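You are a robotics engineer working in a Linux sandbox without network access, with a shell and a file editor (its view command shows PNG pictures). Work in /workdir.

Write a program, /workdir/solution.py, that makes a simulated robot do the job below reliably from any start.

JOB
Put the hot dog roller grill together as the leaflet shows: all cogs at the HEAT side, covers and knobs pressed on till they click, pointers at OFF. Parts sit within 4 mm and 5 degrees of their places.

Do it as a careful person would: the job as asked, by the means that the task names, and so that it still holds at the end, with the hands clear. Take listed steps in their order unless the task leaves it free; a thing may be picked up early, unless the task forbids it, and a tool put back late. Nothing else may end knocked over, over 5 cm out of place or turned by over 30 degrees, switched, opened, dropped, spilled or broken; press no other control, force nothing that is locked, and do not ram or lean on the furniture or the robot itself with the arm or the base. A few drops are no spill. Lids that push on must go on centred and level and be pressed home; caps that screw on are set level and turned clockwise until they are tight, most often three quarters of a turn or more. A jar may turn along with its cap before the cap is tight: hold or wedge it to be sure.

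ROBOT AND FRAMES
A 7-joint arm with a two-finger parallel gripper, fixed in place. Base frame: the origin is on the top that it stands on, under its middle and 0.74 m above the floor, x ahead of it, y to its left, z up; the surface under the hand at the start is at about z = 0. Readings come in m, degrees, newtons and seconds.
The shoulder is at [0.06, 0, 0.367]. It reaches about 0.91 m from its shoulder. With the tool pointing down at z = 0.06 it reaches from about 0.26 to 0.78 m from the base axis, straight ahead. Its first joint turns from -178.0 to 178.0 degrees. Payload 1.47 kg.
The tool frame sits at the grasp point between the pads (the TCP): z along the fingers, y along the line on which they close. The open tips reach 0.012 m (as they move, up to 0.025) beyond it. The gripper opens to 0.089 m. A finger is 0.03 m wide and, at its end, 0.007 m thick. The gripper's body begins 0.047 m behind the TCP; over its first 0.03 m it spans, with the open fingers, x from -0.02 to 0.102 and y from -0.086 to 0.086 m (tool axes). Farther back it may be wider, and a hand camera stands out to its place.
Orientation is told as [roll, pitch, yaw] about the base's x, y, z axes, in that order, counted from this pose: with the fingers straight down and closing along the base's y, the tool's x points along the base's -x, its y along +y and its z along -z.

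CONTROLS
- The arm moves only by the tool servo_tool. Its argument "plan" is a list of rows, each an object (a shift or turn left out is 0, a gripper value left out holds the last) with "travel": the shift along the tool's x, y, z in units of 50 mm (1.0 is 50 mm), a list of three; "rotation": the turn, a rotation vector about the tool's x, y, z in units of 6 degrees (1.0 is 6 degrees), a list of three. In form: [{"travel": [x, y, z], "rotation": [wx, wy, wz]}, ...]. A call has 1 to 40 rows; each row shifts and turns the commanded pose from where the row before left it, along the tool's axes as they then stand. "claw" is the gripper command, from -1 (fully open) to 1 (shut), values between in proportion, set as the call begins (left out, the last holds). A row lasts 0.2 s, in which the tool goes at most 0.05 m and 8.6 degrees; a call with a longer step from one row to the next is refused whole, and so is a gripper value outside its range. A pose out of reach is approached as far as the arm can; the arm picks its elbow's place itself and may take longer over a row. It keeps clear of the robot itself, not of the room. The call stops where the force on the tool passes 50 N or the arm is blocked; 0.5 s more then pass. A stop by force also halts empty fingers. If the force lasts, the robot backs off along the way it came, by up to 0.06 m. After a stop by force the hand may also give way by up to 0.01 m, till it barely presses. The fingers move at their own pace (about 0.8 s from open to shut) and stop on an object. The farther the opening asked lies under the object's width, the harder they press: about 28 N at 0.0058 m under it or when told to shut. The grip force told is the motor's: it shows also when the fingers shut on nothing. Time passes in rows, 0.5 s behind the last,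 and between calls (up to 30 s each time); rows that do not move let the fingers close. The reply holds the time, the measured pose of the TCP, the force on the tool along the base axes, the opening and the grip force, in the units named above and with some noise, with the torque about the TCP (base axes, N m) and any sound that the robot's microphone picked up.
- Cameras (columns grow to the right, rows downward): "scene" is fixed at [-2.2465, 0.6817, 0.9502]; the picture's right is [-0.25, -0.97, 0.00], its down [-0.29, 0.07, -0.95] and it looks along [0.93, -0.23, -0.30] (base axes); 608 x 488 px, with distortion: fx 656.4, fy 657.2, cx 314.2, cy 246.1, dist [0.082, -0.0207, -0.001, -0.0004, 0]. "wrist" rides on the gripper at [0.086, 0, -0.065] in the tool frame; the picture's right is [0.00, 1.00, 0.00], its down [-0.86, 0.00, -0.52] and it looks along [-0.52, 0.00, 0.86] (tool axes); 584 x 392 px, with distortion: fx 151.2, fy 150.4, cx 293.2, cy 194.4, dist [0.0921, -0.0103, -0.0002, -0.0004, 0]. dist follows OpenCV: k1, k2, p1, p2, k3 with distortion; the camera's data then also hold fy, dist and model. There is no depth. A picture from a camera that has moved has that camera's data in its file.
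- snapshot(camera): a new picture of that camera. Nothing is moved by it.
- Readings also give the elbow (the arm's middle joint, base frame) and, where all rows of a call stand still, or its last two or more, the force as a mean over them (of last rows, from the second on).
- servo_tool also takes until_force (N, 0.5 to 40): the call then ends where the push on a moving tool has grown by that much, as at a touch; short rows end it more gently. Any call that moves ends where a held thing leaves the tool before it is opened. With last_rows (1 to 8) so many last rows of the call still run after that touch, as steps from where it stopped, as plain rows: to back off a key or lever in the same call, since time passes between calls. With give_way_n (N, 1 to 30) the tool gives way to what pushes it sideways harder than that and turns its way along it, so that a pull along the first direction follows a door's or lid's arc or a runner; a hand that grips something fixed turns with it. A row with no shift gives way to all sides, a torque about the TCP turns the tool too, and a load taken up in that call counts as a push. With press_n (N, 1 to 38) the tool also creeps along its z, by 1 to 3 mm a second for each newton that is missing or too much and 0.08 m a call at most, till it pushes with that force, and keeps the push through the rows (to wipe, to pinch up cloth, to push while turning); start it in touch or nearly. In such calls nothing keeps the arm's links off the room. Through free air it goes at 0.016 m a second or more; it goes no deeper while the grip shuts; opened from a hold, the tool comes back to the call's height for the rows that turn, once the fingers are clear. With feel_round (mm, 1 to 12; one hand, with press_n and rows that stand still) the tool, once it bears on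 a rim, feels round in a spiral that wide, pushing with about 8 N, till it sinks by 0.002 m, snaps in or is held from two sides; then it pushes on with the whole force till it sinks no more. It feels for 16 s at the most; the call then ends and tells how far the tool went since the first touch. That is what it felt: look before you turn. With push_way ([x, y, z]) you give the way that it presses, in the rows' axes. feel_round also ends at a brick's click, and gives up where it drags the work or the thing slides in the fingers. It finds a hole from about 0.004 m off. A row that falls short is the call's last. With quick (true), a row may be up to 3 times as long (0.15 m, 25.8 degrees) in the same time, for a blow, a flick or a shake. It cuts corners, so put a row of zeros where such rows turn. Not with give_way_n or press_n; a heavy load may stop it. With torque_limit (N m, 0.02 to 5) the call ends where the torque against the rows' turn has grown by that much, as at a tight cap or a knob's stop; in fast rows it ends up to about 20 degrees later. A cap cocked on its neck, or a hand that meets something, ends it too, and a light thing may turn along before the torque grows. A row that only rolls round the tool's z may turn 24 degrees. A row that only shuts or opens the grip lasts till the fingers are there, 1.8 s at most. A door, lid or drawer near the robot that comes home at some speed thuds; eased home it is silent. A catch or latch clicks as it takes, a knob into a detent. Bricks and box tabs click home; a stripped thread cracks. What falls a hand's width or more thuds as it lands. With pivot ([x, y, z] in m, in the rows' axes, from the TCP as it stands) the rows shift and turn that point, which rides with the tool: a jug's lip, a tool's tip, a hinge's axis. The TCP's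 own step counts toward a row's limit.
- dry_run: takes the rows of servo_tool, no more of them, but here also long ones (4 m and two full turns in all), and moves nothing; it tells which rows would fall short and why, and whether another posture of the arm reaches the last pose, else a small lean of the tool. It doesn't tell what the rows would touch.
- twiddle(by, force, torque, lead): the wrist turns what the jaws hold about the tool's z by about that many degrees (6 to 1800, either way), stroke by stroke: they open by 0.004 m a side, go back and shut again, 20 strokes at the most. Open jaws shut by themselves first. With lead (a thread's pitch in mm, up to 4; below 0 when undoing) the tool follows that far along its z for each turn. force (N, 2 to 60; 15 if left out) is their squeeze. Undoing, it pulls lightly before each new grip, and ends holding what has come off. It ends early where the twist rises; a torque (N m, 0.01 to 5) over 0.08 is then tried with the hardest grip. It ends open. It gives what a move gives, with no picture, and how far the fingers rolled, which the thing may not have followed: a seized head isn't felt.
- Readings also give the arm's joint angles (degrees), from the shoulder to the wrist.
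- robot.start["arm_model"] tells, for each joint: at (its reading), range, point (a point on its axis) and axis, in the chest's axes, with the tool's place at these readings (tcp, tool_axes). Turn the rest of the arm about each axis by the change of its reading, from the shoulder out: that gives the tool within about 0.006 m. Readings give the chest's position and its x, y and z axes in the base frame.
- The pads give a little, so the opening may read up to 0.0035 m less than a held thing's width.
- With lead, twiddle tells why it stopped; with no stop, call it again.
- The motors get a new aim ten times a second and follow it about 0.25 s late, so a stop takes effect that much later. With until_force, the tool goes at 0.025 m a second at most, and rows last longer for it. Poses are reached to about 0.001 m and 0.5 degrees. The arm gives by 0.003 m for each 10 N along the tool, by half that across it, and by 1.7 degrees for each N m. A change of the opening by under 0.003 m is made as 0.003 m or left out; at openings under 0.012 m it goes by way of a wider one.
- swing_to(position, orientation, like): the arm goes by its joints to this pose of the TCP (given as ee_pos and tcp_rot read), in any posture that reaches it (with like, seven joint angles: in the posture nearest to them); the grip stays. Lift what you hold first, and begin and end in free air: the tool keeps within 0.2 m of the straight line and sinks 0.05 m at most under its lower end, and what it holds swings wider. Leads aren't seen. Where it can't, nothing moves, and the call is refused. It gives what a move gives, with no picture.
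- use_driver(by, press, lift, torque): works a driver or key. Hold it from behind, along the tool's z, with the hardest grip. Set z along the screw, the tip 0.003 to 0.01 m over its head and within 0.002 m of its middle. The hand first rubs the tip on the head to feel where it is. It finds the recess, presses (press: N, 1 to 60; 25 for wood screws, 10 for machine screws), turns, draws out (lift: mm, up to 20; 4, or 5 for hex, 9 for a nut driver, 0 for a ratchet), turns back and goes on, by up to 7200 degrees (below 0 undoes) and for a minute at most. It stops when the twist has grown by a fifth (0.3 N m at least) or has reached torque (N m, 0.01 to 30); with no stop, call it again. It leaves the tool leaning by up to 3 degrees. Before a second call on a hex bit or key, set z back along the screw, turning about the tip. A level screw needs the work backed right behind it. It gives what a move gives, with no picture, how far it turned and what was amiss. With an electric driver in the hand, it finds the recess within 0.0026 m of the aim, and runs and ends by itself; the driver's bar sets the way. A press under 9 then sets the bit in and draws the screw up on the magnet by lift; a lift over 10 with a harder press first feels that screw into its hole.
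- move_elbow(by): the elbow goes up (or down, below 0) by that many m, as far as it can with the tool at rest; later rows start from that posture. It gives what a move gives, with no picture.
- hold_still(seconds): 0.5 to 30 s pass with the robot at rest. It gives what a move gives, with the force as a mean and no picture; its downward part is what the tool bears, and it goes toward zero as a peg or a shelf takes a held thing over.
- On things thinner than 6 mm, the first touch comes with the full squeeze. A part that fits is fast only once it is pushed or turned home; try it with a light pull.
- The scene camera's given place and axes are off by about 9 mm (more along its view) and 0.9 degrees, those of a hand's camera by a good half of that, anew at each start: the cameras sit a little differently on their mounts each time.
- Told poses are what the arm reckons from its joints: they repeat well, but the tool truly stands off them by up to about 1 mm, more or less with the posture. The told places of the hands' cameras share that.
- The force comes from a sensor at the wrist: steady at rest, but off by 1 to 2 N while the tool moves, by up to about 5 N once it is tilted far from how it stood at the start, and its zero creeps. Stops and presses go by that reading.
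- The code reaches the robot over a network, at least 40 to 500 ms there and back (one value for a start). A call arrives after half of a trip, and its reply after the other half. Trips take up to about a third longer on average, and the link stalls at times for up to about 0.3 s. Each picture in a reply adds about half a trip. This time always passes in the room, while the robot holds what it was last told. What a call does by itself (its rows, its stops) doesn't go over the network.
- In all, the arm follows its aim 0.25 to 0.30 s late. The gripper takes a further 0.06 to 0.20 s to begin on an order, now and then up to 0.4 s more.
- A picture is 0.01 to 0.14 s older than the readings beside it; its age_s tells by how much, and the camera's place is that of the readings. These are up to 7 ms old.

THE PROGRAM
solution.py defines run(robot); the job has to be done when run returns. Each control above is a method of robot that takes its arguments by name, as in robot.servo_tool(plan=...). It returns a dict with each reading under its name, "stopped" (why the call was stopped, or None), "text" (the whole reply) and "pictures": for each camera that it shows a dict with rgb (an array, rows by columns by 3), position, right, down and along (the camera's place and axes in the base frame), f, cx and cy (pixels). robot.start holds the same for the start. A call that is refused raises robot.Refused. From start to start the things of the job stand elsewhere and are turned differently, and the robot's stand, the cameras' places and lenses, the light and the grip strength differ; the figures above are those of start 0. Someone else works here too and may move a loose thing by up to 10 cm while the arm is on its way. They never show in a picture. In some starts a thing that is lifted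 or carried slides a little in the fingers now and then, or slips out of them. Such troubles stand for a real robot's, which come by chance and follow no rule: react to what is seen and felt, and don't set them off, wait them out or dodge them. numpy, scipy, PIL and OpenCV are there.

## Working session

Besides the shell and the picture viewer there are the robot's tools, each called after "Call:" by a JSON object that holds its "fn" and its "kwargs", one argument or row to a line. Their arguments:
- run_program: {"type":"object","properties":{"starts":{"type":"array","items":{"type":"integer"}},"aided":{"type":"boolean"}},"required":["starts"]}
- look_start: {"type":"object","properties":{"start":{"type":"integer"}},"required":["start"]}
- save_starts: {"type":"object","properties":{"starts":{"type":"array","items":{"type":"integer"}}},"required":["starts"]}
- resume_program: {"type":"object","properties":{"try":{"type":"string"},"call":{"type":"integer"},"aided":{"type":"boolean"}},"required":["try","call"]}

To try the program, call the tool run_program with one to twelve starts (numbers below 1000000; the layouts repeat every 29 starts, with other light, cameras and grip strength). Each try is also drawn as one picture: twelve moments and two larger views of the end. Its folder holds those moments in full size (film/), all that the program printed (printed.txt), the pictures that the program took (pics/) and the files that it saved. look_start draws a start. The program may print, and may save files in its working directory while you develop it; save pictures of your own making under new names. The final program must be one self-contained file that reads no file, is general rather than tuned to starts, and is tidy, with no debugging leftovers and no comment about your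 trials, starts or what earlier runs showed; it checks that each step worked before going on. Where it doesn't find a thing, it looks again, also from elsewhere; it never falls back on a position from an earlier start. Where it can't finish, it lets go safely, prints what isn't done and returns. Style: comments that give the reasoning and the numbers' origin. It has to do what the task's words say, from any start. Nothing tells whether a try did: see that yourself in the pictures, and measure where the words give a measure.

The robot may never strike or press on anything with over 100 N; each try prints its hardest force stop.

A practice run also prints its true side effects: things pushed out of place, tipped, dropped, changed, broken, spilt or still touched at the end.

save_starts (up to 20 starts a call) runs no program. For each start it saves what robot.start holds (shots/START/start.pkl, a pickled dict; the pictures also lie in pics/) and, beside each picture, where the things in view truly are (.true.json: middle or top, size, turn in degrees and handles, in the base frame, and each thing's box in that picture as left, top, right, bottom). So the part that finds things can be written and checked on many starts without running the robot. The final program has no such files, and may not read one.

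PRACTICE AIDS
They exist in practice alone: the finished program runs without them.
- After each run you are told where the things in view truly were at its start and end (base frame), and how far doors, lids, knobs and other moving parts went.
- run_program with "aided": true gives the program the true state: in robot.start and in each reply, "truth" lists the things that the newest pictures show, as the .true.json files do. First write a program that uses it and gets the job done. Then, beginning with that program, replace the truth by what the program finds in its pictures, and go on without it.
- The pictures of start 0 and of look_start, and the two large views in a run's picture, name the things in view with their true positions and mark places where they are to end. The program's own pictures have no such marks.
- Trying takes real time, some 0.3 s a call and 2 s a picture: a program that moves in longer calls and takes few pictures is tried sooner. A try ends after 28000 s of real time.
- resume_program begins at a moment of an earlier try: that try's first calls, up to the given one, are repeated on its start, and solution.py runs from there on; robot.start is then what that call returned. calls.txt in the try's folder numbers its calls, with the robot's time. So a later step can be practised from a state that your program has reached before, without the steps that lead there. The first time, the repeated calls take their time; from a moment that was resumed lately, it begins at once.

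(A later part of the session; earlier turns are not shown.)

```bash
cd /workdir && cat src/f_plan.py
```

```text
# ---------------------------------------------------------------- planning

CARRY = 0.175       # at this height of the TCP a held part clears the grill by 2 cm


def aloft(T):
    return raised(T, max(CARRY - T[2, 3], 0))


@functools.cache
def hand_points(gap):
    """Points (tool frame) through the hand, with 2 mm to spare. The fingers' last 8 mm
    are left out, which come close to what a part lies on by design."""
    half = gap / 2 / MM
    camera = apply(frame(0.086, 0, -0.065) @ tilt(about_y=-31),
                   filled(box((-19, 19), (-19, 19), (-25, 2)), 0.02))
    boxes = [box((-22, 22), (-56, 56), (-77, -45)), box((-38, 38), (-56, 56), (-200, -75)),  # body
             box((-60, 85), (-20, 20), (-124, -82)),                    # the camera's bracket
             box((-14, 14), (-55 - 0.76 * half, 55 + 0.76 * half), (-75, -33))]     # knuckles
    for s in (-1, 1):
        boxes += [box((-15, 15), (s * half, s * (half + 8)), (-5, 17)),
                  box((-16, 16), (s * half, s * (half + 16)), (-35, -5))]
    return np.vstack([camera] + [filled(b, 0.02) for b in boxes])


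def strain(T):
    """A cost for how near a pose is to the arm's limits; infinite beyond them."""
    roll, lean, side = stance(T)[3:]
    out, up = wrist(T)
    # The wrist gets from 0.134 to 0.649 m from the shoulder; with the elbow out to the side,
    # which uses up some of the roll, to 0.105. From a low pose it has to rise past the shoulder.
    far, near = np.hypot(out, up), np.hypot(out, max(up, 0))
    if abs(roll) > (160 if near > 0.14 else 110) or far > 0.643 or out < 0.105:
        return np.inf
    return (2 * (roll / 160) ** 4 + np.hypot(lean, 1.5 * side) / 10
            + 3 * ramp(far, 0.618, 0.643) ** 2 + 14 * ramp(near, 0.145, 0.105) ** 2)


def crowding(room, poses, points, margin, but=None):
    """A cost for how far within a margin the points that ride with the tool, and the
    forearm, come to things in any of some poses; infinite if they touch."""
    points = apply(np.asarray(poses), points)
    gaps = [distance(points, T, b).min() for T, b in room.obstacles() if T is not but]
    gaps.append(distance(np.vstack([forearm(T) for T in poses]),
                         room.leaflet, LEAFLET_BOX).min() - 0.055)
    if min(gaps) < 0:
        return np.inf
    # Walls stand right behind some of the table's edges, so it goes beyond them only if it must.
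    overhang = max(1 + distance(points, *room.table).max() / 0.015, 0)
    return 4 * np.sum(np.maximum(1 - np.array(gaps) / margin, 0) ** 2) + min(4 * overhang ** 2, 25 + overhang)


def stand(room, T, gap, but=None):
    """The cost of going down to a tool pose and working there."""
    cost = strain(T)
    tips = apply(T, corners(box((-15, 15), (-7 - gap / 2 / MM, 7 + gap / 2 / MM), (25, 25))))
    if cost == np.inf or min(tips[:, 2].min(), apply(T, hand_points(gap))[:, 2].min() - 0.002) < 0.0015:
        return np.inf
    cost += sum(6 for F in room.failures if np.all(np.less(apart(F, T), (0.015, 8))))
    return cost + crowding(room, [raised(T, dz) for dz in (0, 0.04, 0.08, 0.12)],
                           hand_points(gap), 0.015, but)


def easiest(room, kind, pose, grasp, gap, but=None):
    """The cost of a grasp on a part at a pose, and the likeness of the part that suits it best."""
    return min(((stand(room, pose @ like @ grasp, gap, but), like) for like in kind.likenesses),
               key=first)


def ways_in(room, kind, goal):
    """For each grasp that can put a part at its goal: (cost, grasp, its pose on the grill)."""
    ways, stray = [], max(room.lying(kind), key=lambda T: T[2, 3], default=None)
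    for grasp, cost in kind.grasps():
        more, like = easiest(room, kind, room.grill @ goal, grasp, kind.release, stray)
        if more < np.inf:
            ways.append((cost + more, grasp, goal @ like))
    return sorted(ways, key=first)


def best_way(room, kind, pose, ways):
    """The cheapest of some ways for a part that lies at a pose, with the pick's cost added."""
    best = (np.inf, None, None)
    for cost, grasp, end in ways:
        if cost < best[0]:
            more, like = easiest(room, kind, pose, grasp, kind.opening, pose)
            best = min(best, (cost + more, like @ grasp, end @ inv(like)), key=first)
    return best


def is_free(room, kind, spot, but):
    """Whether a spot has bare table and room for the fingers, but for the part itself."""
    patch = apply(spot, filled(kind.bulk + np.outer([-1, 1], [0.025, 0.025, 0]), 0.01))
    bare = room.ground.read(room.ground.bare.view(np.uint8), patch) > 0
    bare |= distance(patch, but, kind.bulk) < 0.015
    return bare.all() and all(distance(patch, *o).min() > 0 for o in room.obstacles() if o[0] is not but)


def free_spots(room, kind, pose):
    """Poses on bare table in easy reach for a part that is at a pose, the nearest first."""
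    spots = [frame(*hand_pose(r, bearing, 0)[:2, 3], kind.heights[0], yaw)
             for r in np.arange(0.3, 0.66, 0.05) for bearing in range(-110, 111, 5)
             for yaw in range(0, 360, 30)]
    spots.sort(key=lambda T: np.linalg.norm(T[:2, 3] - pose[:2, 3]))
    return (spot for spot in spots if distance(spot[:3, 3], *room.table) < -0.12 and is_free(room, kind, spot, pose))


def picks(room, kind, pose, limit=np.inf):
    """The best of the grasps that can take a part at a pose for less than some cost."""
    grasps = [(cost + stand(room, pose @ like @ grasp, kind.opening, pose), like @ grasp)
              for grasp, cost in kind.grasps() for like in kind.likenesses]
    grasps.sort(key=first)
    return [grasp for cost, grasp in grasps if cost < min(grasps[0][0] + 2, limit)]


def fingertip(T, point):
    """The tool as it is turned in T, with the lowest edge of its shut fingers at a point."""
    edge = [-0.015, -0.007] * np.clip(T[2, :2] / 0.1, -1, 1)
    return shifted(T, point - apply(T, [*edge, TIP]))


# What to do with a part: 'fit' it, 'park' it on the table, 'drag' it there, or 'flip' it.
Move = collections.namedtuple('Move', 'how grasp end')


def way_round(room, kind, pose, ways, cost):
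    """For a part that goes in only at some cost as it lies: a spot from which it goes in better.
    The detour itself counts 6."""
    gain = cost - ways[0][0] - 6
    grasps = picks(room, kind, pose, gain) if gain > 0 else []
    for bound in (6, gain) if gain > 6 else (6,):
        for spot in free_spots(room, kind, pose) if grasps else ():
            grasp = next((g for g in grasps if stand(room, spot @ g, kind.opening, pose) < bound), None)
            if grasp is not None and best_way(room, kind, spot, ways)[0] < ways[0][0] + bound:
                return Move('park', grasp, spot)


def way_up(room, pose):
    """For a knob that has fallen over: take it with the hand pitched one way and set it down
    pitched the other. It drops upright from 45 degrees; from its head that takes two goes."""
    middle, fallen = KNOB.middle(pose), np.degrees(np.arccos(max(pose[2, 2], -1)))
    sides = range(0, 360, 15) if fallen > 150 else [heading(pose[:, 2])]
    options = []
    # The camera limits the pitch to -30 degrees, the wrist to 55.
    for side, sign, pitch in itertools.product(sides, (1, -1), (-30, -15, 0, 15, 35, 55)):
        # The tips reach 8 mm past its middle, and stay over what it lies on.
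        tool = frame(*middle, side + 90 + 90 * sign) @ pinch(0, 0, 0, pitch) @ frame(z=0.008)
        lowest = middle[2] - 0.008 * np.cos(np.radians(pitch)) - corner_drop(pitch) * MM
        tool = raised(tool, max(apply(pose, KNOB.body)[:, 2].min() + 0.0025 - lowest, 0))
        last = np.clip(pitch + sign * fallen, -30, 55)
        left = fallen - abs(last - pitch)
        cost = stand(room, tool, KNOB.opening, pose) + left / 10 + 10 * (left > 42)
        options.append((cost, inv(pose) @ tool, last))
    cost, grasp, last = min(options, key=first)
    for spot in free_spots(room, KNOB, pose) if cost < np.inf else ():
        r, bearing = polar(spot)
        end = hand_pose(r, bearing, 0, 0, last) @ inv(grasp)
        end = shifted(end, spot[:3, 3] - KNOB.middle(end))
        end = raised(end, -min(apply(end, KNOB.body)[:, 2].min(),
                               apply(end @ grasp, [[-0.015, 0, TIP], [0.015, 0, TIP]])[:, 2].min() - 0.002))
        if (last < 0 or r > 0.48) and stand(room, end @ grasp, KNOB.opening, pose) < 9:
            return Move('park', grasp, end)


def way_flat(room, pose):
    """For a cover on its edge: set it down leaning 36 degrees; from 28 on it tips over."""
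    upper = frame(z=0.008) @ tilt(about_x=-90 * np.sign(pose[2, 1]))
    grasp = min((upper @ like @ pinch(-14, 0, 3, pitch) for like in COVER.likenesses for pitch in (0, 15)),
                key=lambda g: stand(room, pose @ g, COVER.opening, pose))
    for spot in free_spots(room, COVER, pose) if stand(room, pose @ grasp, COVER.opening, pose) < np.inf else ():
        end = COVER.lie(*spot[:3, 3], frame(yaw=heading(spot[:, 0])) @ tilt(about_x=36) @ inv(upper) @ frame(z=0.008))
        if stand(room, raised(end, 0.01) @ grasp, COVER.span(grasp), pose) < 15:
            return Move('park', grasp, end)


# A cover is turned over end for end. It is taken by its end with the camera as low as it can be.
END_GRASP = pinch(-82, 0, 2.5 + corner_drop(-30), -30)


def somersault(pose):
    """Tool poses that turn over a cover held by END_GRASP, in the place where it lies. The hand
    pitches until the cover leans 12 degrees past upright, with its free end on the table. Then it
    goes down in an arc round that end, and the cover swivels between the pads."""
    hinge = pose @ frame(-0.104)

    def tool(slope, pitch):
        # The middle of the patch that the pads touch, on the cover and on the fingers.
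        held = apply(hinge @ tilt(about_y=-slope), [0.194, 0, 0.005])
        T = pose @ pinch(0, 0, 0, pitch)
        return shifted(T, held - apply(T, [0.006, 0, TIP - 0.005]))

    down = [tool(*step) for step in ((78, 72), (67, 72), (56, 65), (43, 50), (25, 25), (4, 0))]
    return [raised(pose @ END_GRASP, 0.21), raised(down[0], 0.025)], down


def way_over(room, pose):
    """For a cover on its back: turn it over, if need be after moving it to where that can be done."""
    def cost(spot):
        up, down = somersault(spot)
        # The wrist has the most room when the cover points at the robot.
        return (stand(room, spot @ END_GRASP, COVER.opening, pose) + abs(stance(spot @ END_GRASP)[3]) / 3
                + max(map(strain, up + down)) + crowding(room, up + down, hand_points(COVER.width), 0.03, pose))

    spot = min((pose @ like for like in COVER.likenesses), key=cost)
    if on_table(COVER, pose) and cost(spot) < 35:
        return Move('flip', inv(pose) @ spot @ END_GRASP, spot)
    grasps = picks(room, COVER, pose)
    for bound in (17, 30):
        for spot in free_spots(room, COVER, pose):
            if min(cost(spot @ like) for like in COVER.likenesses) < bound:
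                for grasp in grasps:
                    if stand(room, spot @ grasp, COVER.opening, pose) < bound:
                        return Move('park', grasp, spot)
    raise Trouble('there is no room to turn it over')


def drag_tools(room, kind, pose):
    """The best few (cost, tool pose) for pressing on a part's top. A lean lengthens the reach,
    and beside the grill the hand has to be square with it."""
    rise = kind.top - kind.bulk.mean(0)[2] if upright(pose) else 0.015
    tools = []
    for along in (0, -0.07, 0.07) if kind.size[0] > 0.18 else (0,):
        top = shifted(pose, kind.middle(pose) - pose[:3, 3] + along * pose[:3, 0] + [0, 0, rise])
        r, bearing = polar(top)
        square = (bearing - heading(room.grill[:, 0])) % 90
        for way in itertools.product((0, -90, 90, *(square + np.arange(-180, 180, 90))),
                                     (0, -15, 15, -30, 25, 35, -45, 45), (0, -15, 15, -30, 30)):
            T = fingertip(hand_pose(r, bearing, 0, *way), top[:3, 3])
            tools.append((stand(room, T, 0, pose) + 50 * abs(along), T))
    return sorted(tools, key=first)[:12]


def way_to_drag(room, kind, pose):
    """For a part that the fingers can't get round, too far out or too close to something:
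    they press on its top and slide it to where they can."""
    tools, marks = drag_tools(room, kind, pose), filled(kind.bulk, 0.02)
    level = kind.lie(*kind.foot(pose), frame(yaw=heading(pose[:, 0])))
    grasps = [like @ grasp for grasp, _ in kind.grasps() for like in kind.likenesses]
    options = []
    for length, turn in itertools.product((0.05, 0.09, 0.13, 0.17, 0.21), range(-165, 181, 15)):
        by = -length * frame(yaw=polar(pose)[1] + turn)[:3, 0]
        swept = apply(np.linspace(pose, shifted(pose, by), 8), marks)
        gaps = np.min([distance(swept, *o) for o in room.obstacles() if o[0] is not pose], 0)
        if gaps.min() > min(gaps[0].min(), 0) - 0.002 and 0.24 < polar(shifted(pose, by))[0] < 0.7:
            # What isn't bare, and is neither known nor in its shade, may be the cradle.
            unknown = ((gaps > 0.02) & (distance(swept, pose, kind.bulk) > 0.015)
                       & (room.ground.read(room.ground.bare.view(np.uint8), swept) == 0))
            options.append((length + abs(turn) / 5000 + 2 * unknown.mean(), by))
    for bound, (_, by) in itertools.product((12, 40), sorted(options, key=first)):
        cost, tool = min(((cost + stand(room, shifted(T, by), 0, pose), T) for cost, T in tools), key=first)
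        if cost < bound + 3 and any(stand(room, shifted(level, by) @ grasp, kind.opening, pose) < bound
                                    for grasp in grasps[::1 + len(grasps) // 40]):
            if all(stand(room, shifted(tool, k * by), 0, pose) < np.inf for k in (0.25, 0.5, 0.75)):
                return Move('drag', inv(pose) @ tool, shifted(pose, by))


def next_move(room, kind, pose, ways):
    if kind in (KNOB, COVER) and not upright(pose):
        move = (way_up if kind is KNOB else way_flat)(room, pose)
    else:
        cost, grasp, end = best_way(room, kind, pose, ways)
        if not (on_table(kind, pose) and is_level(pose)):
            cost = np.inf       # it is laid on the table first, where it can be seen exactly
        move = way_round(room, kind, pose, ways, cost) or (cost < np.inf and Move('fit', grasp, end))
    move = move or way_to_drag(room, kind, pose)
    if not move:
        raise Trouble('the fingers cannot get at it')
    return move


def vantages(room, view, points, height, count, variant):
    """Hand poses that between them show the most of some points, from near by and more than
    once. Each variant has other poses to choose from."""
    poses = [hand_pose(r + 0.033 * (variant % 3), bearing + 5 * variant % 12, height, roll + 20 * (variant % 4))
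             for r in np.arange(0.2, 0.61, 0.1) for bearing in range(-120, 120, 12) for roll in (-120, -30, 60)]
    screens = room.screens() + room.fitted()
    merit = np.array([v.sees(points, screens) * ramp(np.linalg.norm(points - v.eye[:3, 3], axis=1), 2.4 * height, height)
                      for v in map(view.imagined, poses)])
    need, chosen = np.ones(len(points)), []
    while len(chosen) < count and merit.any():
        k = np.argmax(merit @ need)
        if strain(poses[k]) + crowding(room, [poses[k]], hand_points(OPEN), 0.03) < 3:
            chosen.append(poses[k])
            need *= 1 - 0.9 * merit[k]
        merit[k] = 0
    return sorted(chosen, key=lambda T: polar(T)[1])


def best_route(room, routes, points):
    """Of some (cost, waypoints), the waypoints that are cheapest with crowding added."""
    best, least = None, np.inf
    for cost, way in sorted(routes, key=first):
        if cost < least:
            poses = np.vstack([sweep(*leg) for leg in itertools.pairwise(way)])
            cost += crowding(room, poses, points, 0.02)
            if cost < least and all(strain(T) < np.inf for T in poses):
                best, least = way, cost
    return best


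def high_routes(A, B):
    """The direct way at carrying height or above, and ways by an arc nearer to the robot
    or higher up."""
    A, B = aloft(A), aloft(B)
    yield 0, [A, B]
    for r, z in itertools.product((0.45, 0.36, 0.28), (CARRY, 0.24, 0.34)):
        arc = [hand_pose(r, s[1], z, s[3]) for s in (stance(A), stance(B))]
        yield 0.5 + 10 * (z - CARRY), [A, *arc, B]


def low_routes(room, A, B, points, load):
    """Ways for a part, whose points are the load, that keep low and over bare table for as
    long as they can, so that little harm is done if it slips."""
    heights = room.heights()
    a, b = stance(A), stance(B)
    vias = itertools.product(np.arange(0.25, 0.66, 0.1), np.linspace(a[1], b[1], 5), (a[3], b[3]))
    for corners_ in [[A, B]] + [[A, moved(B, *via), B] for via in vias]:
        legs = [sweep(*leg) for leg in itertools.pairwise(corners_)]
        poses = np.vstack(legs)
        at = apply(poses, points)
        needed = poses[:, 2, 3] + (room.ground.read(heights, at) + 0.015 - at[..., 2]).max(1)
        # It goes up only once, just before it has to.
        low, high = max(needed[0], A[2, 3]), max(needed.max(), A[2, 3], B[2, 3])
        k = np.argmax(np.append(needed[1:] > low + 0.004, True))
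        ends = np.cumsum([len(leg) for leg in legs]) - 1
        way = ([at_height(poses[i], low) for i in [0, *ends[ends < k], k]]
               + [at_height(poses[i], high) for i in [k, *ends[ends > k]]])
        at = apply(poses, load)
        travel = np.linalg.norm(np.diff(at, axis=0), axis=-1).mean(1)
        under = room.ground.read(heights, at[1:]).mean(1) - heights.min()
        yield 5 * np.sum(travel * (1 + 60 * under + (np.arange(len(travel)) >= k))), way
```

```bash
cd /workdir && cat src/g_job.py
```

```text
# ---------------------------------------------------------------- the job

# The leaflet's steps in their order, with each part's pose on the grill.
STEPS = ([(PAN, frame(0, 0.03, 0.05))]
         + [(ROLLER, frame(0.0004, y * MM, 0.086)) for y in (102, 66, 30, -6, -42)]
         + [(COVER, frame(x, 0.03, 0.1, 90)) for x in (-0.12, 0.12)]
         + [(KNOB, frame(x, -0.108, 0.0504, 90)) for x in (-0.085, 0.085)])


class Job:
    def __init__(self, robot):
        self.arm = Arm(robot)
        self.room = None
        self.held = None        # (kind, its pose in the tool's frame)
        self.view = None        # the latest one
        self.focus = None       # where to look first if something goes wrong
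        self.lost = None        # where a part was lost last
        self.surveys = 0

    @property
    def wanted(self):
        """The kinds of the parts that aren't in yet."""
        return [kind for kind, _ in STEPS[len(self.room.placed) if self.room else 0:]]

    def missing(self, kind):
        return len(self.room.lying(kind)) < self.wanted.count(kind)

    # ------------------------------------------------------------ looking

    def look(self):
        self.view = self.arm.look()
        return self.view

    def look_from(self, pose):
        """A view from high up, before the room is known."""
        self.arm.glide(pose)
        self.arm.servo(pose)
        return self.look()

    def begin(self, attempt):
        """Find the grill, calibrate the camera on it, and map the table."""
        arm = self.arm
        arm.mount[:] = np.eye(4)
        arm.servo(at_height(arm.aim, 0.4))
        views = [self.look_from(hand_pose(0.36, polar(arm.aim)[1] + (0, 40, -40)[attempt], 0.4, 0, 10))]
        bearing = polar(spot_grill(views))[1] + 8 * attempt
        views += [self.look_from(hand_pose(0.42, bearing + turn, 0.36, 0, 20)) for turn in (45, -45, 0)]
        grill, share = find_grill(views[-1], spot_grill(views), 60, range(0, 360, 30))
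        print('first', share)  # DEV
        if share > 0.55:
            r, bearing = polar(grill)
            close = [self.look_from(hand_pose(max(r, 0.28), bearing, 0.24, roll)) for roll in (-100, 0, 100)]
            grill, share = calibrate(close, views, grill)
            print('grill', grill[:2, 3].round(4), round(heading(grill[:, 0]), 1), round(share, 2), (arm.mount[:3, 3] / MM).round(1), Rotation.from_matrix(arm.mount[:3, :3]).as_rotvec(degrees=True).round(2))  # DEV
            _pk.dump((grill, arm.mount), open('cal.pkl', 'wb'))  # DEV
        if share < 0.7:
            raise Trouble('the grill is not to be seen')
        self.room = Room(views + close, grill)
        self.room.take_stock(views + close, self.wanted)

    def survey(self, around=None, fallen=False):
        """Look over the table in reach, or round a pose, from other places each time. A fallen
        part is also looked for on top of other things."""
        room = self.room
        points = np.dstack([room.ground.points[..., :2], room.heights()])[::8, ::8].reshape(-1, 3)
        middle, reach = (SHOULDER, 0.86) if around is None else (around[:3, 3], 0.2)
        points = points[(distance(points, *room.table) < 0)
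                        & (np.linalg.norm((points - middle)[:, :2], axis=1) < reach)]
        self.surveys += 1
        poses = vantages(room, self.view, points, *((0.28, 6) if around is None else (0.22, 4)), self.surveys)
        print('  survey', around is None, [tuple(float(x) for x in stance(T)[[0, 1, 3]].round(2)) for T in poses])  # DEV
        views = []
        for pose in poses:
            self.travel(pose)
            views.append(self.look())
        kind, goal = STEPS[len(room.placed)]
        strays = room.stray(views, kind, goal, middle) if fallen and self.missing(kind) else ()
        room.take_stock(views, self.wanted, middle, reach + 0.1, strays)

    def refind_grill(self):
        """It stands loose, so it may have been moved."""
        room = self.room
        r, bearing = polar(room.grill)
        self.travel(hand_pose(max(r, 0.28), bearing, 0.28))
        view, screens = self.look(), room.fitted()
        grill, share = fit([view], grill_edges, room.grill, (3, 3, 0, 0, 0, 1), (4, 3, 2), screens)
        print('  refind grill', ((inv(room.grill) @ grill)[:3, 3] / MM).round(1), round(share, 2))  # DEV
        if share < 0.8:
            found, better = find_grill(view, room.grill, 110, (-30, 0, 30))
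            if better > share + 0.1:
                grill = fit([view], grill_edges, at_height(found, 0), (5, 5, 0, 0, 0, 1))[0]
        if np.any(np.greater(apart(grill, room.grill), (0.002, 0.7))):
            room.grill = grill

    def local_grill(self, view):
        """The grill as a close view shows it; a part in that view shares its errors."""
        room = self.room
        screens = room.fitted() + ([(view.tool @ self.held[1], self.held[0].bulk)] if self.held else [])
        grill, share = fit([view], grill_edges, room.grill, (1, 1, 0.5, 0, 0, 0.2), screens=screens)
        shown = sum(len(P) for _, P, _ in visible_edges(view, grill_edges, room.grill, screens))
        print('  local grill', ((inv(room.grill) @ grill)[:3, 3] / MM).round(1), round(heading((inv(room.grill) @ grill)[:, 0]), 2), round(share, 2), shown)  # DEV
        if shown > 40 and share < 0.45:
            raise Trouble('the grill is not where it was')
        return grill

    def refind(self, kind, pose, views):
        """Settle a loose part on close views; whoever else works here may have moved it."""
        plain = on_table(kind, pose)
        screens = self.room.screens() if plain else []
        found, share = locate(kind, views, pose, screens)
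        print('  refind', ((inv(pose) @ found)[:3, 3] / MM).round(1), round(heading((inv(pose) @ found)[:, 0]), 1), round(found[2, 2], 1), round(share, 2), self.err(kind, found))  # DEV
        if share > (kind.likely - 0.1 if plain else 0.7):
            pose[:] = kind.refine(found, views, screens)
        elif plain:
            self.give_up(pose)

    def give_up(self, pose):
        self.room.forget(pose)
        self.room.mirages.append(pose)
        raise Trouble('it is not where it was seen')

    def measure_grip(self, view):
        """See how the part sits in the fingers, in which it may slide."""
        kind, grip = self.held
        pose, share = kind.in_hand(view, view.tool @ grip, self.room.screens() + self.room.fitted())
        new = inv(view.tool) @ pose
        print('  grip', ((new[:3, 3] - grip[:3, 3]) / MM).round(1), Rotation.from_matrix(new[:3, :3] @ grip[:3, :3].T).as_rotvec(degrees=True).round(1), round(share, 2), self.err(kind, pose, view.tool))  # DEV
        if share > 0.4:
            self.held = kind, new

    # ------------------------------------------------------------ moving

    def load(self, sag=True):
        """Points through what the hand holds, in the tool's frame."""
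        if not self.held:
            return np.zeros((0, 3))
        kind, grip = self.held
        return apply(grip, filled(kind.bulk - np.outer([sag, 0], [0, 0, kind.sag]), 0.02))

    def way_out(self, points):
        """Where to go up from; what lies under the stand's plate is drawn out first."""
        start = self.arm.aim
        ways = [(0, start)]
        for yaw, length in itertools.product(range(0, 360, 45), (0.02, 0.05)):
            way = frame(yaw=heading(start[:, 0]) + yaw)[:3, 0]
            ways.append((3 + 30 * length, shifted(start, way * length)))
        best, least = start, np.inf
        for cost, T in sorted(ways, key=first):
            if cost < least:
                poses = np.vstack([sweep(start, T)[1:], sweep(T, aloft(T))])
                cost += strain(aloft(T)) + crowding(self.room, poses, points, 0.008)
                if cost < least:
                    best, least = T, cost
        return best

    def travel(self, target):
        """Go to a pose, leaving and arriving upright. Low down, the last stretch ends at a touch."""
        arm, room = self.arm, self.room
        hand = hand_points(round(arm.gap, 3))
        arm.unfold()
        start = self.way_out(np.vstack([hand, self.load(sag=False)]))
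        if start is not arm.aim:
            print('  draw out', ((start - arm.aim)[:3, 3] / MM).round())  # DEV
            arm.servo(start, 0.01)
        # The tips stand 8 mm beyond the hand's points.
        points = np.vstack([hand, self.load(), [[0, 0, TIP]]])
        way = self.held and best_route(room, low_routes(room, start, target, points, self.load()), points)
        if self.held: print('  route', way and [(float(round(polar(T)[0], 2)), round(polar(T)[1]), round(T[2, 3] / MM)) for T in way])  # DEV
        way = way or best_route(room, high_routes(start, target), points)
        if not way:
            raise Trouble('the way is blocked')
        for pose in way:
            distance, angle = apart(arm.aim, pose)
            if angle > 1 or np.hypot(*(pose - arm.aim)[:2, 3]) > 0.005:
                arm.glide(pose)
            elif distance > 0.0005:
                arm.servo(pose, 0.02 if self.held else 0.03)
        arm.servo(target, **({'step': 0.005, 'until_force': 8} if arm.aim[2, 3] > target[2, 3] + 0.002 else {}))
        if np.any(np.greater(apart(arm.tool, target), (0.005, 2))):
            raise Trouble('the arm met something')

    def touch(self, target, depth=0.006):
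        """Bring the shut fingers down onto something that should be at a tool pose, or at most
        some depth lower. Returns how much higher it is; the pads and the arm give by 1 mm."""
        self.arm.servo(raised(target, -depth), 0.002, until_force=3)
        return self.arm.tool[2, 3] - target[2, 3] + 0.001

    # ------------------------------------------------------------ picking

    def sound(self, pose):
        """Feel how high a roller under the hand lies. In the cradle it looks much as it does
        on the table, 10 mm lower."""
        arm, over = self.arm, self.arm.aim
        along = np.clip((over - pose)[:2, 3] @ pose[:2, 0], -0.07, 0.07)
        target = fingertip(over, apply(pose, [along, 0, 0]) + [0, 0, ROLLER.top])
        arm.fingers(0)
        arm.servo(raised(target, 0.025))
        high = self.touch(target, 0.018)
        arm.servo(over)
        print('  sounded', round(high / MM, 1), self.err(ROLLER, raised(pose, high)))  # DEV
        if high < -0.015:
            self.give_up(pose)
        pose[2, 3] += high

    def approach(self, kind, pose, plan, again=True):
        """Go over a part and see exactly how it lies. Returns the move that plan makes of that."""
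        arm = self.arm
        self.focus = pose
        self.travel(raised(pose @ plan(pose).grasp, 0.1))
        views = [self.look()]
        self.refind(kind, pose, views)
        if kind is ROLLER:
            self.sound(pose)
        move = plan(pose)
        print('  plan', move.how, _f(stance(pose @ move.grasp), 2), _f(stance((self.room.grill if move.how == 'fit' else BASE) @ move.end @ move.grasp), 2))  # DEV
        arm.fingers(0 if move.how == 'drag' else kind.opening)
        if np.any(np.greater(apart(arm.aim, raised(pose @ move.grasp, 0.1)), (0.03, 20))):
            self.travel(raised(pose @ move.grasp, 0.1))
        arm.servo(raised(pose @ move.grasp, 0.035))
        before = pose.copy()
        self.refind(kind, pose, [self.look()] + views)
        if apart(before, pose)[1] > 25:
            if not again:
                raise Trouble('it is not clear how it lies')
            return self.approach(kind, pose, plan, again=False)
        arm.servo(raised(pose @ move.grasp, 0.03))
        return move

    def take(self, kind, pose, grasp):
        arm, room = self.arm, self.room
        target = pose @ grasp
        room.forget(pose)
        room.failures.append(target)
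        arm.servo(target, 0.005, until_force=5)
        if apart(arm.tool, target)[0] > 0.003:
            raise Trouble('the fingers met something')
        arm.fingers(0)
        if abs(arm.gap - kind.span(grasp)) > 0.003:
            room.mirages.append(pose)
            arm.fingers(kind.opening)
            raise Trouble('the fingers missed it')
        room.failures.pop()
        arm.width = kind.span(grasp)
        # The fingers have centred the part between them.
        self.held = kind, inv(grasp) @ frame(z=target[2, 3] - arm.tool[2, 3])
        arm.servo(raised(arm.aim, 0.02), 0.005)
        self.measure_grip(self.look())

    def drag(self, pose, move):
        """4 N let the pads' rubber take a part along."""
        arm = self.arm
        self.touch(pose @ move.grasp)
        arm.servo(shifted(arm.aim, (move.end - pose)[:3, 3]), 0.006,
                  press_n=4, push_way=arm.down, give_way_n=10)
        arm.servo(raised(arm.aim, 0.045))
        pose[:] = move.end

    # ------------------------------------------------------------ putting in

    def let_go(self):
        self.arm.fingers(self.held[0].release)
        self.held = None
        self.arm.servo(raised(self.arm.aim, 0.045), 0.01)
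        self.arm.unfold()

    def park(self, spot):
        """Set the held part down on the table."""
        kind, grip = self.held
        self.focus = spot
        self.travel(raised(spot @ inv(grip), 0.035))
        self.arm.servo(raised(spot @ inv(grip), -0.012), 0.002, until_force=4)
        self.let_go()
        self.room.loose.append((kind, spot))

    def flip(self, spot):
        """Turn the held cover over."""
        up, down = somersault(spot)
        for pose in up:
            self.arm.servo(pose, 0.02)
        for pose in down:
            self.arm.servo(pose, 0.006)
        self.let_go()
        self.room.loose.append((COVER, spot))

    def lower_in(self, end):
        """Lower the held part onto its place."""
        arm, room = self.arm, self.room
        kind = self.held[0]

        def place(grill):
            return grill @ end @ inv(self.held[1])

        self.focus = room.grill
        self.travel(raised(place(room.grill), kind.hover + 0.003))
        # A roller has the least play, 3 mm along its axis.
        for shift in (0, 1.2, -1.2):
            if shift:
                arm.servo(raised(place(room.grill), kind.hover + 0.003))
            view = self.look()
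            self.measure_grip(view)
            grill = self.local_grill(view)
            target = shifted(place(grill), (grill @ end)[:3, 0] * shift * MM)
            arm.servo(raised(target, kind.hover))
            arm.clicked = False
            arm.servo(raised(target, -0.005), 0.002, until_force=6, give_way_n=2)
            print('  touch at', ((inv(grill) @ arm.tool - inv(grill) @ target)[:3, 3] / MM).round(1), round(apart(arm.tool, target)[1], 1))  # DEV
            if arm.tool[2, 3] - target[2, 3] < kind.seated:
                return
        room.failures.append(target)
        raise Trouble('it does not go in')

    def press_home(self, forces):
        for force in forces:
            if not self.arm.clicked:
                self.arm.press(force)

    def feel(self, kind, goal, ways):
        """Press on a part's top with the shut fingers. Returns how much too high it is."""
        arm, room = self.arm, self.room
        top = apply(room.grill @ goal, [0, 0, kind.top])
        target = min((fingertip(room.grill @ end @ grasp, top) for _, grasp, end in ways),
                     key=lambda T: stand(room, T, 0))
        arm.fingers(0)
        self.travel(raised(target, 0.025))
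        high = self.touch(target)
        if kind.clicks and high < 0.004:
            self.press_home((18, 26, 34))
        arm.servo(raised(arm.aim, 0.03))
        if abs(high) > 0.0015 or kind.clicks: print('  felt', round(high / MM, 1), arm.clicked)  # DEV
        return high

    def inspect(self, kind, goal):
        """A part's place on the grill and its pose there, as seen from above the spot where it
        was let go or else from two others."""
        room = self.room
        marks = apply(room.grill @ goal, corners(kind.bulk))
        for vantage in [aloft(self.arm.aim)] + vantages(room, self.view, marks, 0.19, 2, self.surveys):
            try:
                self.travel(vantage)
            except Trouble:
                continue
            place = self.local_grill(self.look()) @ goal
            pose = kind.as_fitted(self.view, place, room.fitted())
            if pose is not None:
                return place, pose
        raise Trouble('it is not in its place')

    def put_in(self, goal, end, ways):
        kind = self.held[0]
        self.lower_in(end)
        if kind.clicks:
            # Knobs click by 18 N and covers by 24; from 28 on they slide in the fingers.
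            self.press_home((14, 20, 26))
        self.let_go()
        self.check(kind, goal, ways)

    def check(self, kind, goal, ways):
        """Tick off a part that is right in its place. One that isn't counts as loose again."""
        arm, room = self.arm, self.room
        place, pose = self.inspect(kind, goal)
        print('  RESULT', kind.name, arm.clicked, ((inv(place) @ pose)[:3, 3] / MM).round(1), round(heading((inv(place) @ pose)[:, 0]), 1), self.err(kind, room.grill @ goal))  # DEV
        good = down = np.all(np.less(apart(pose, place), (0.003, 3)))
        if good and kind.clicks and not arm.clicked:
            down = abs(self.feel(kind, goal, ways)) < 0.003
            good = arm.clicked
        elif good and kind is ROLLER:
            # An axle may hang on a block, 14 mm up.
            good = abs(self.feel(kind, goal, ways)) < 0.003
        if good:
            room.placed.append((kind, goal))
            arm.clicked = False
            return
        room.loose.append((kind, pose))
        if kind is COVER and down:
            # A cover that has fallen onto its back looks the same, but does not click.
            self.turn_over(pose)

    # ------------------------------------------------------------ the steps

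    def set_aside(self):
        kind, grip = self.held
        for spot in free_spots(self.room, kind, self.arm.tool @ grip):
            if stand(self.room, raised(spot, 0.01) @ inv(grip), kind.release) < 8:
                return self.park(spot)
        raise Trouble('there is no room to set it down')

    def recover(self, kind):
        """Get the hand free and up, and look until all parts of a kind are accounted for."""
        arm, room = self.arm, self.room
        at_grill = fallen = self.focus is room.grill
        if self.held and arm.width:
            self.set_aside()
        elif self.held:
            _drop(self)  # DEV
            self.focus = self.lost = frame(*kind.middle(arm.tool @ self.held[1]))
            self.held, fallen = None, True
            arm.fingers(0)
        if at_grill:
            self.refind_grill()
        last = room.grill if self.lost is None else self.lost
        for around, fallen in ((self.focus, fallen), (None, False), (last, True)):
            self.survey(around, fallen and around is not None)
            if not self.missing(kind):
                break

    def handle(self, kind, pose, plan):
        """Make the move that plan has for a part; for 'fit', as far as taking it."""
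        move = self.approach(kind, pose, plan)
        if move.how == 'drag':
            self.drag(pose, move)
        else:
            self.take(kind, pose, move.grasp)
        if move.how == 'park':
            self.park(move.end)
        elif move.how == 'flip':
            self.flip(move.end)
        return move

    def turn_over(self, pose):
        for _ in range(3):
            move = self.handle(COVER, pose, functools.partial(way_over, self.room))
            pose = move.end
            if move.how == 'flip':
                break

    def step(self):
        """One move toward fitting the next part."""
        room, self.focus = self.room, None
        kind, goal = STEPS[len(room.placed)]
        ways = ways_in(room, kind, goal)
        if not ways:
            raise Trouble('the hand cannot get to its place')
        if not room.lying(kind):
            raise Trouble('it is not to be seen')
        # One that lies on the grill or on top of others is in the way, so it goes first.
        pose = min(room.lying(kind), key=lambda T: (-max(kind.middle(T)[2], 0.026),
                                                    best_way(room, kind, T, ways)[0]))
        move = self.handle(kind, pose, functools.partial(next_move, room, kind, ways=ways))
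        if move.how == 'fit':
            self.put_in(goal, move.end, ways)

    def work(self):
        """Go through the steps; a part is given up after 12 moves that didn't fit it."""
        troubled, tries = False, collections.Counter()
        while self.wanted and tries[len(self.wanted)] < (12 if self.room else 3):
            kind = self.wanted[0]
            tries[len(self.wanted)] += 1
            print('==', kind.name, 11 - len(self.wanted))  # DEV
            try:
                if not self.room:
                    self.begin(tries[len(STEPS)] - 1)
                elif troubled:
                    self.recover(kind)
                troubled = False
                self.step()
            except (Trouble, self.arm.robot.Refused) as trouble:
                print(f'Trouble with the {kind.name}: {trouble}.')
                troubled = True

    def retire(self):
        """Let go of what is held, and lift the hand clear."""
        arm = self.arm
        with contextlib.suppress(Trouble, arm.robot.Refused):
            if self.held and arm.width:
                self.set_aside()
        with contextlib.suppress(Trouble, arm.robot.Refused):
            if self.held and arm.width:
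                arm.servo(at_height(arm.aim, 0.02), 0.005, until_force=4)
                self.let_go()
            self.held = None
            if self.room:
                self.travel(at_height(arm.aim, max(arm.aim[2, 3], 0.24)))

    def err(self, kind, pose, axes=None):  # DEV
        return _err(self.arm.robot, kind, pose, axes)  # DEV


def run(robot):
    job = Job(robot)
    job.work()
    job.retire()
    if job.wanted:
        print('Not done:', ', '.join(kind.name for kind in job.wanted))
    if job.room:  # DEV
        job.travel(hand_pose(max(polar(job.room.grill)[0], 0.3), polar(job.room.grill)[1], 0.24))  # DEV
        _final(job)  # DEV
```

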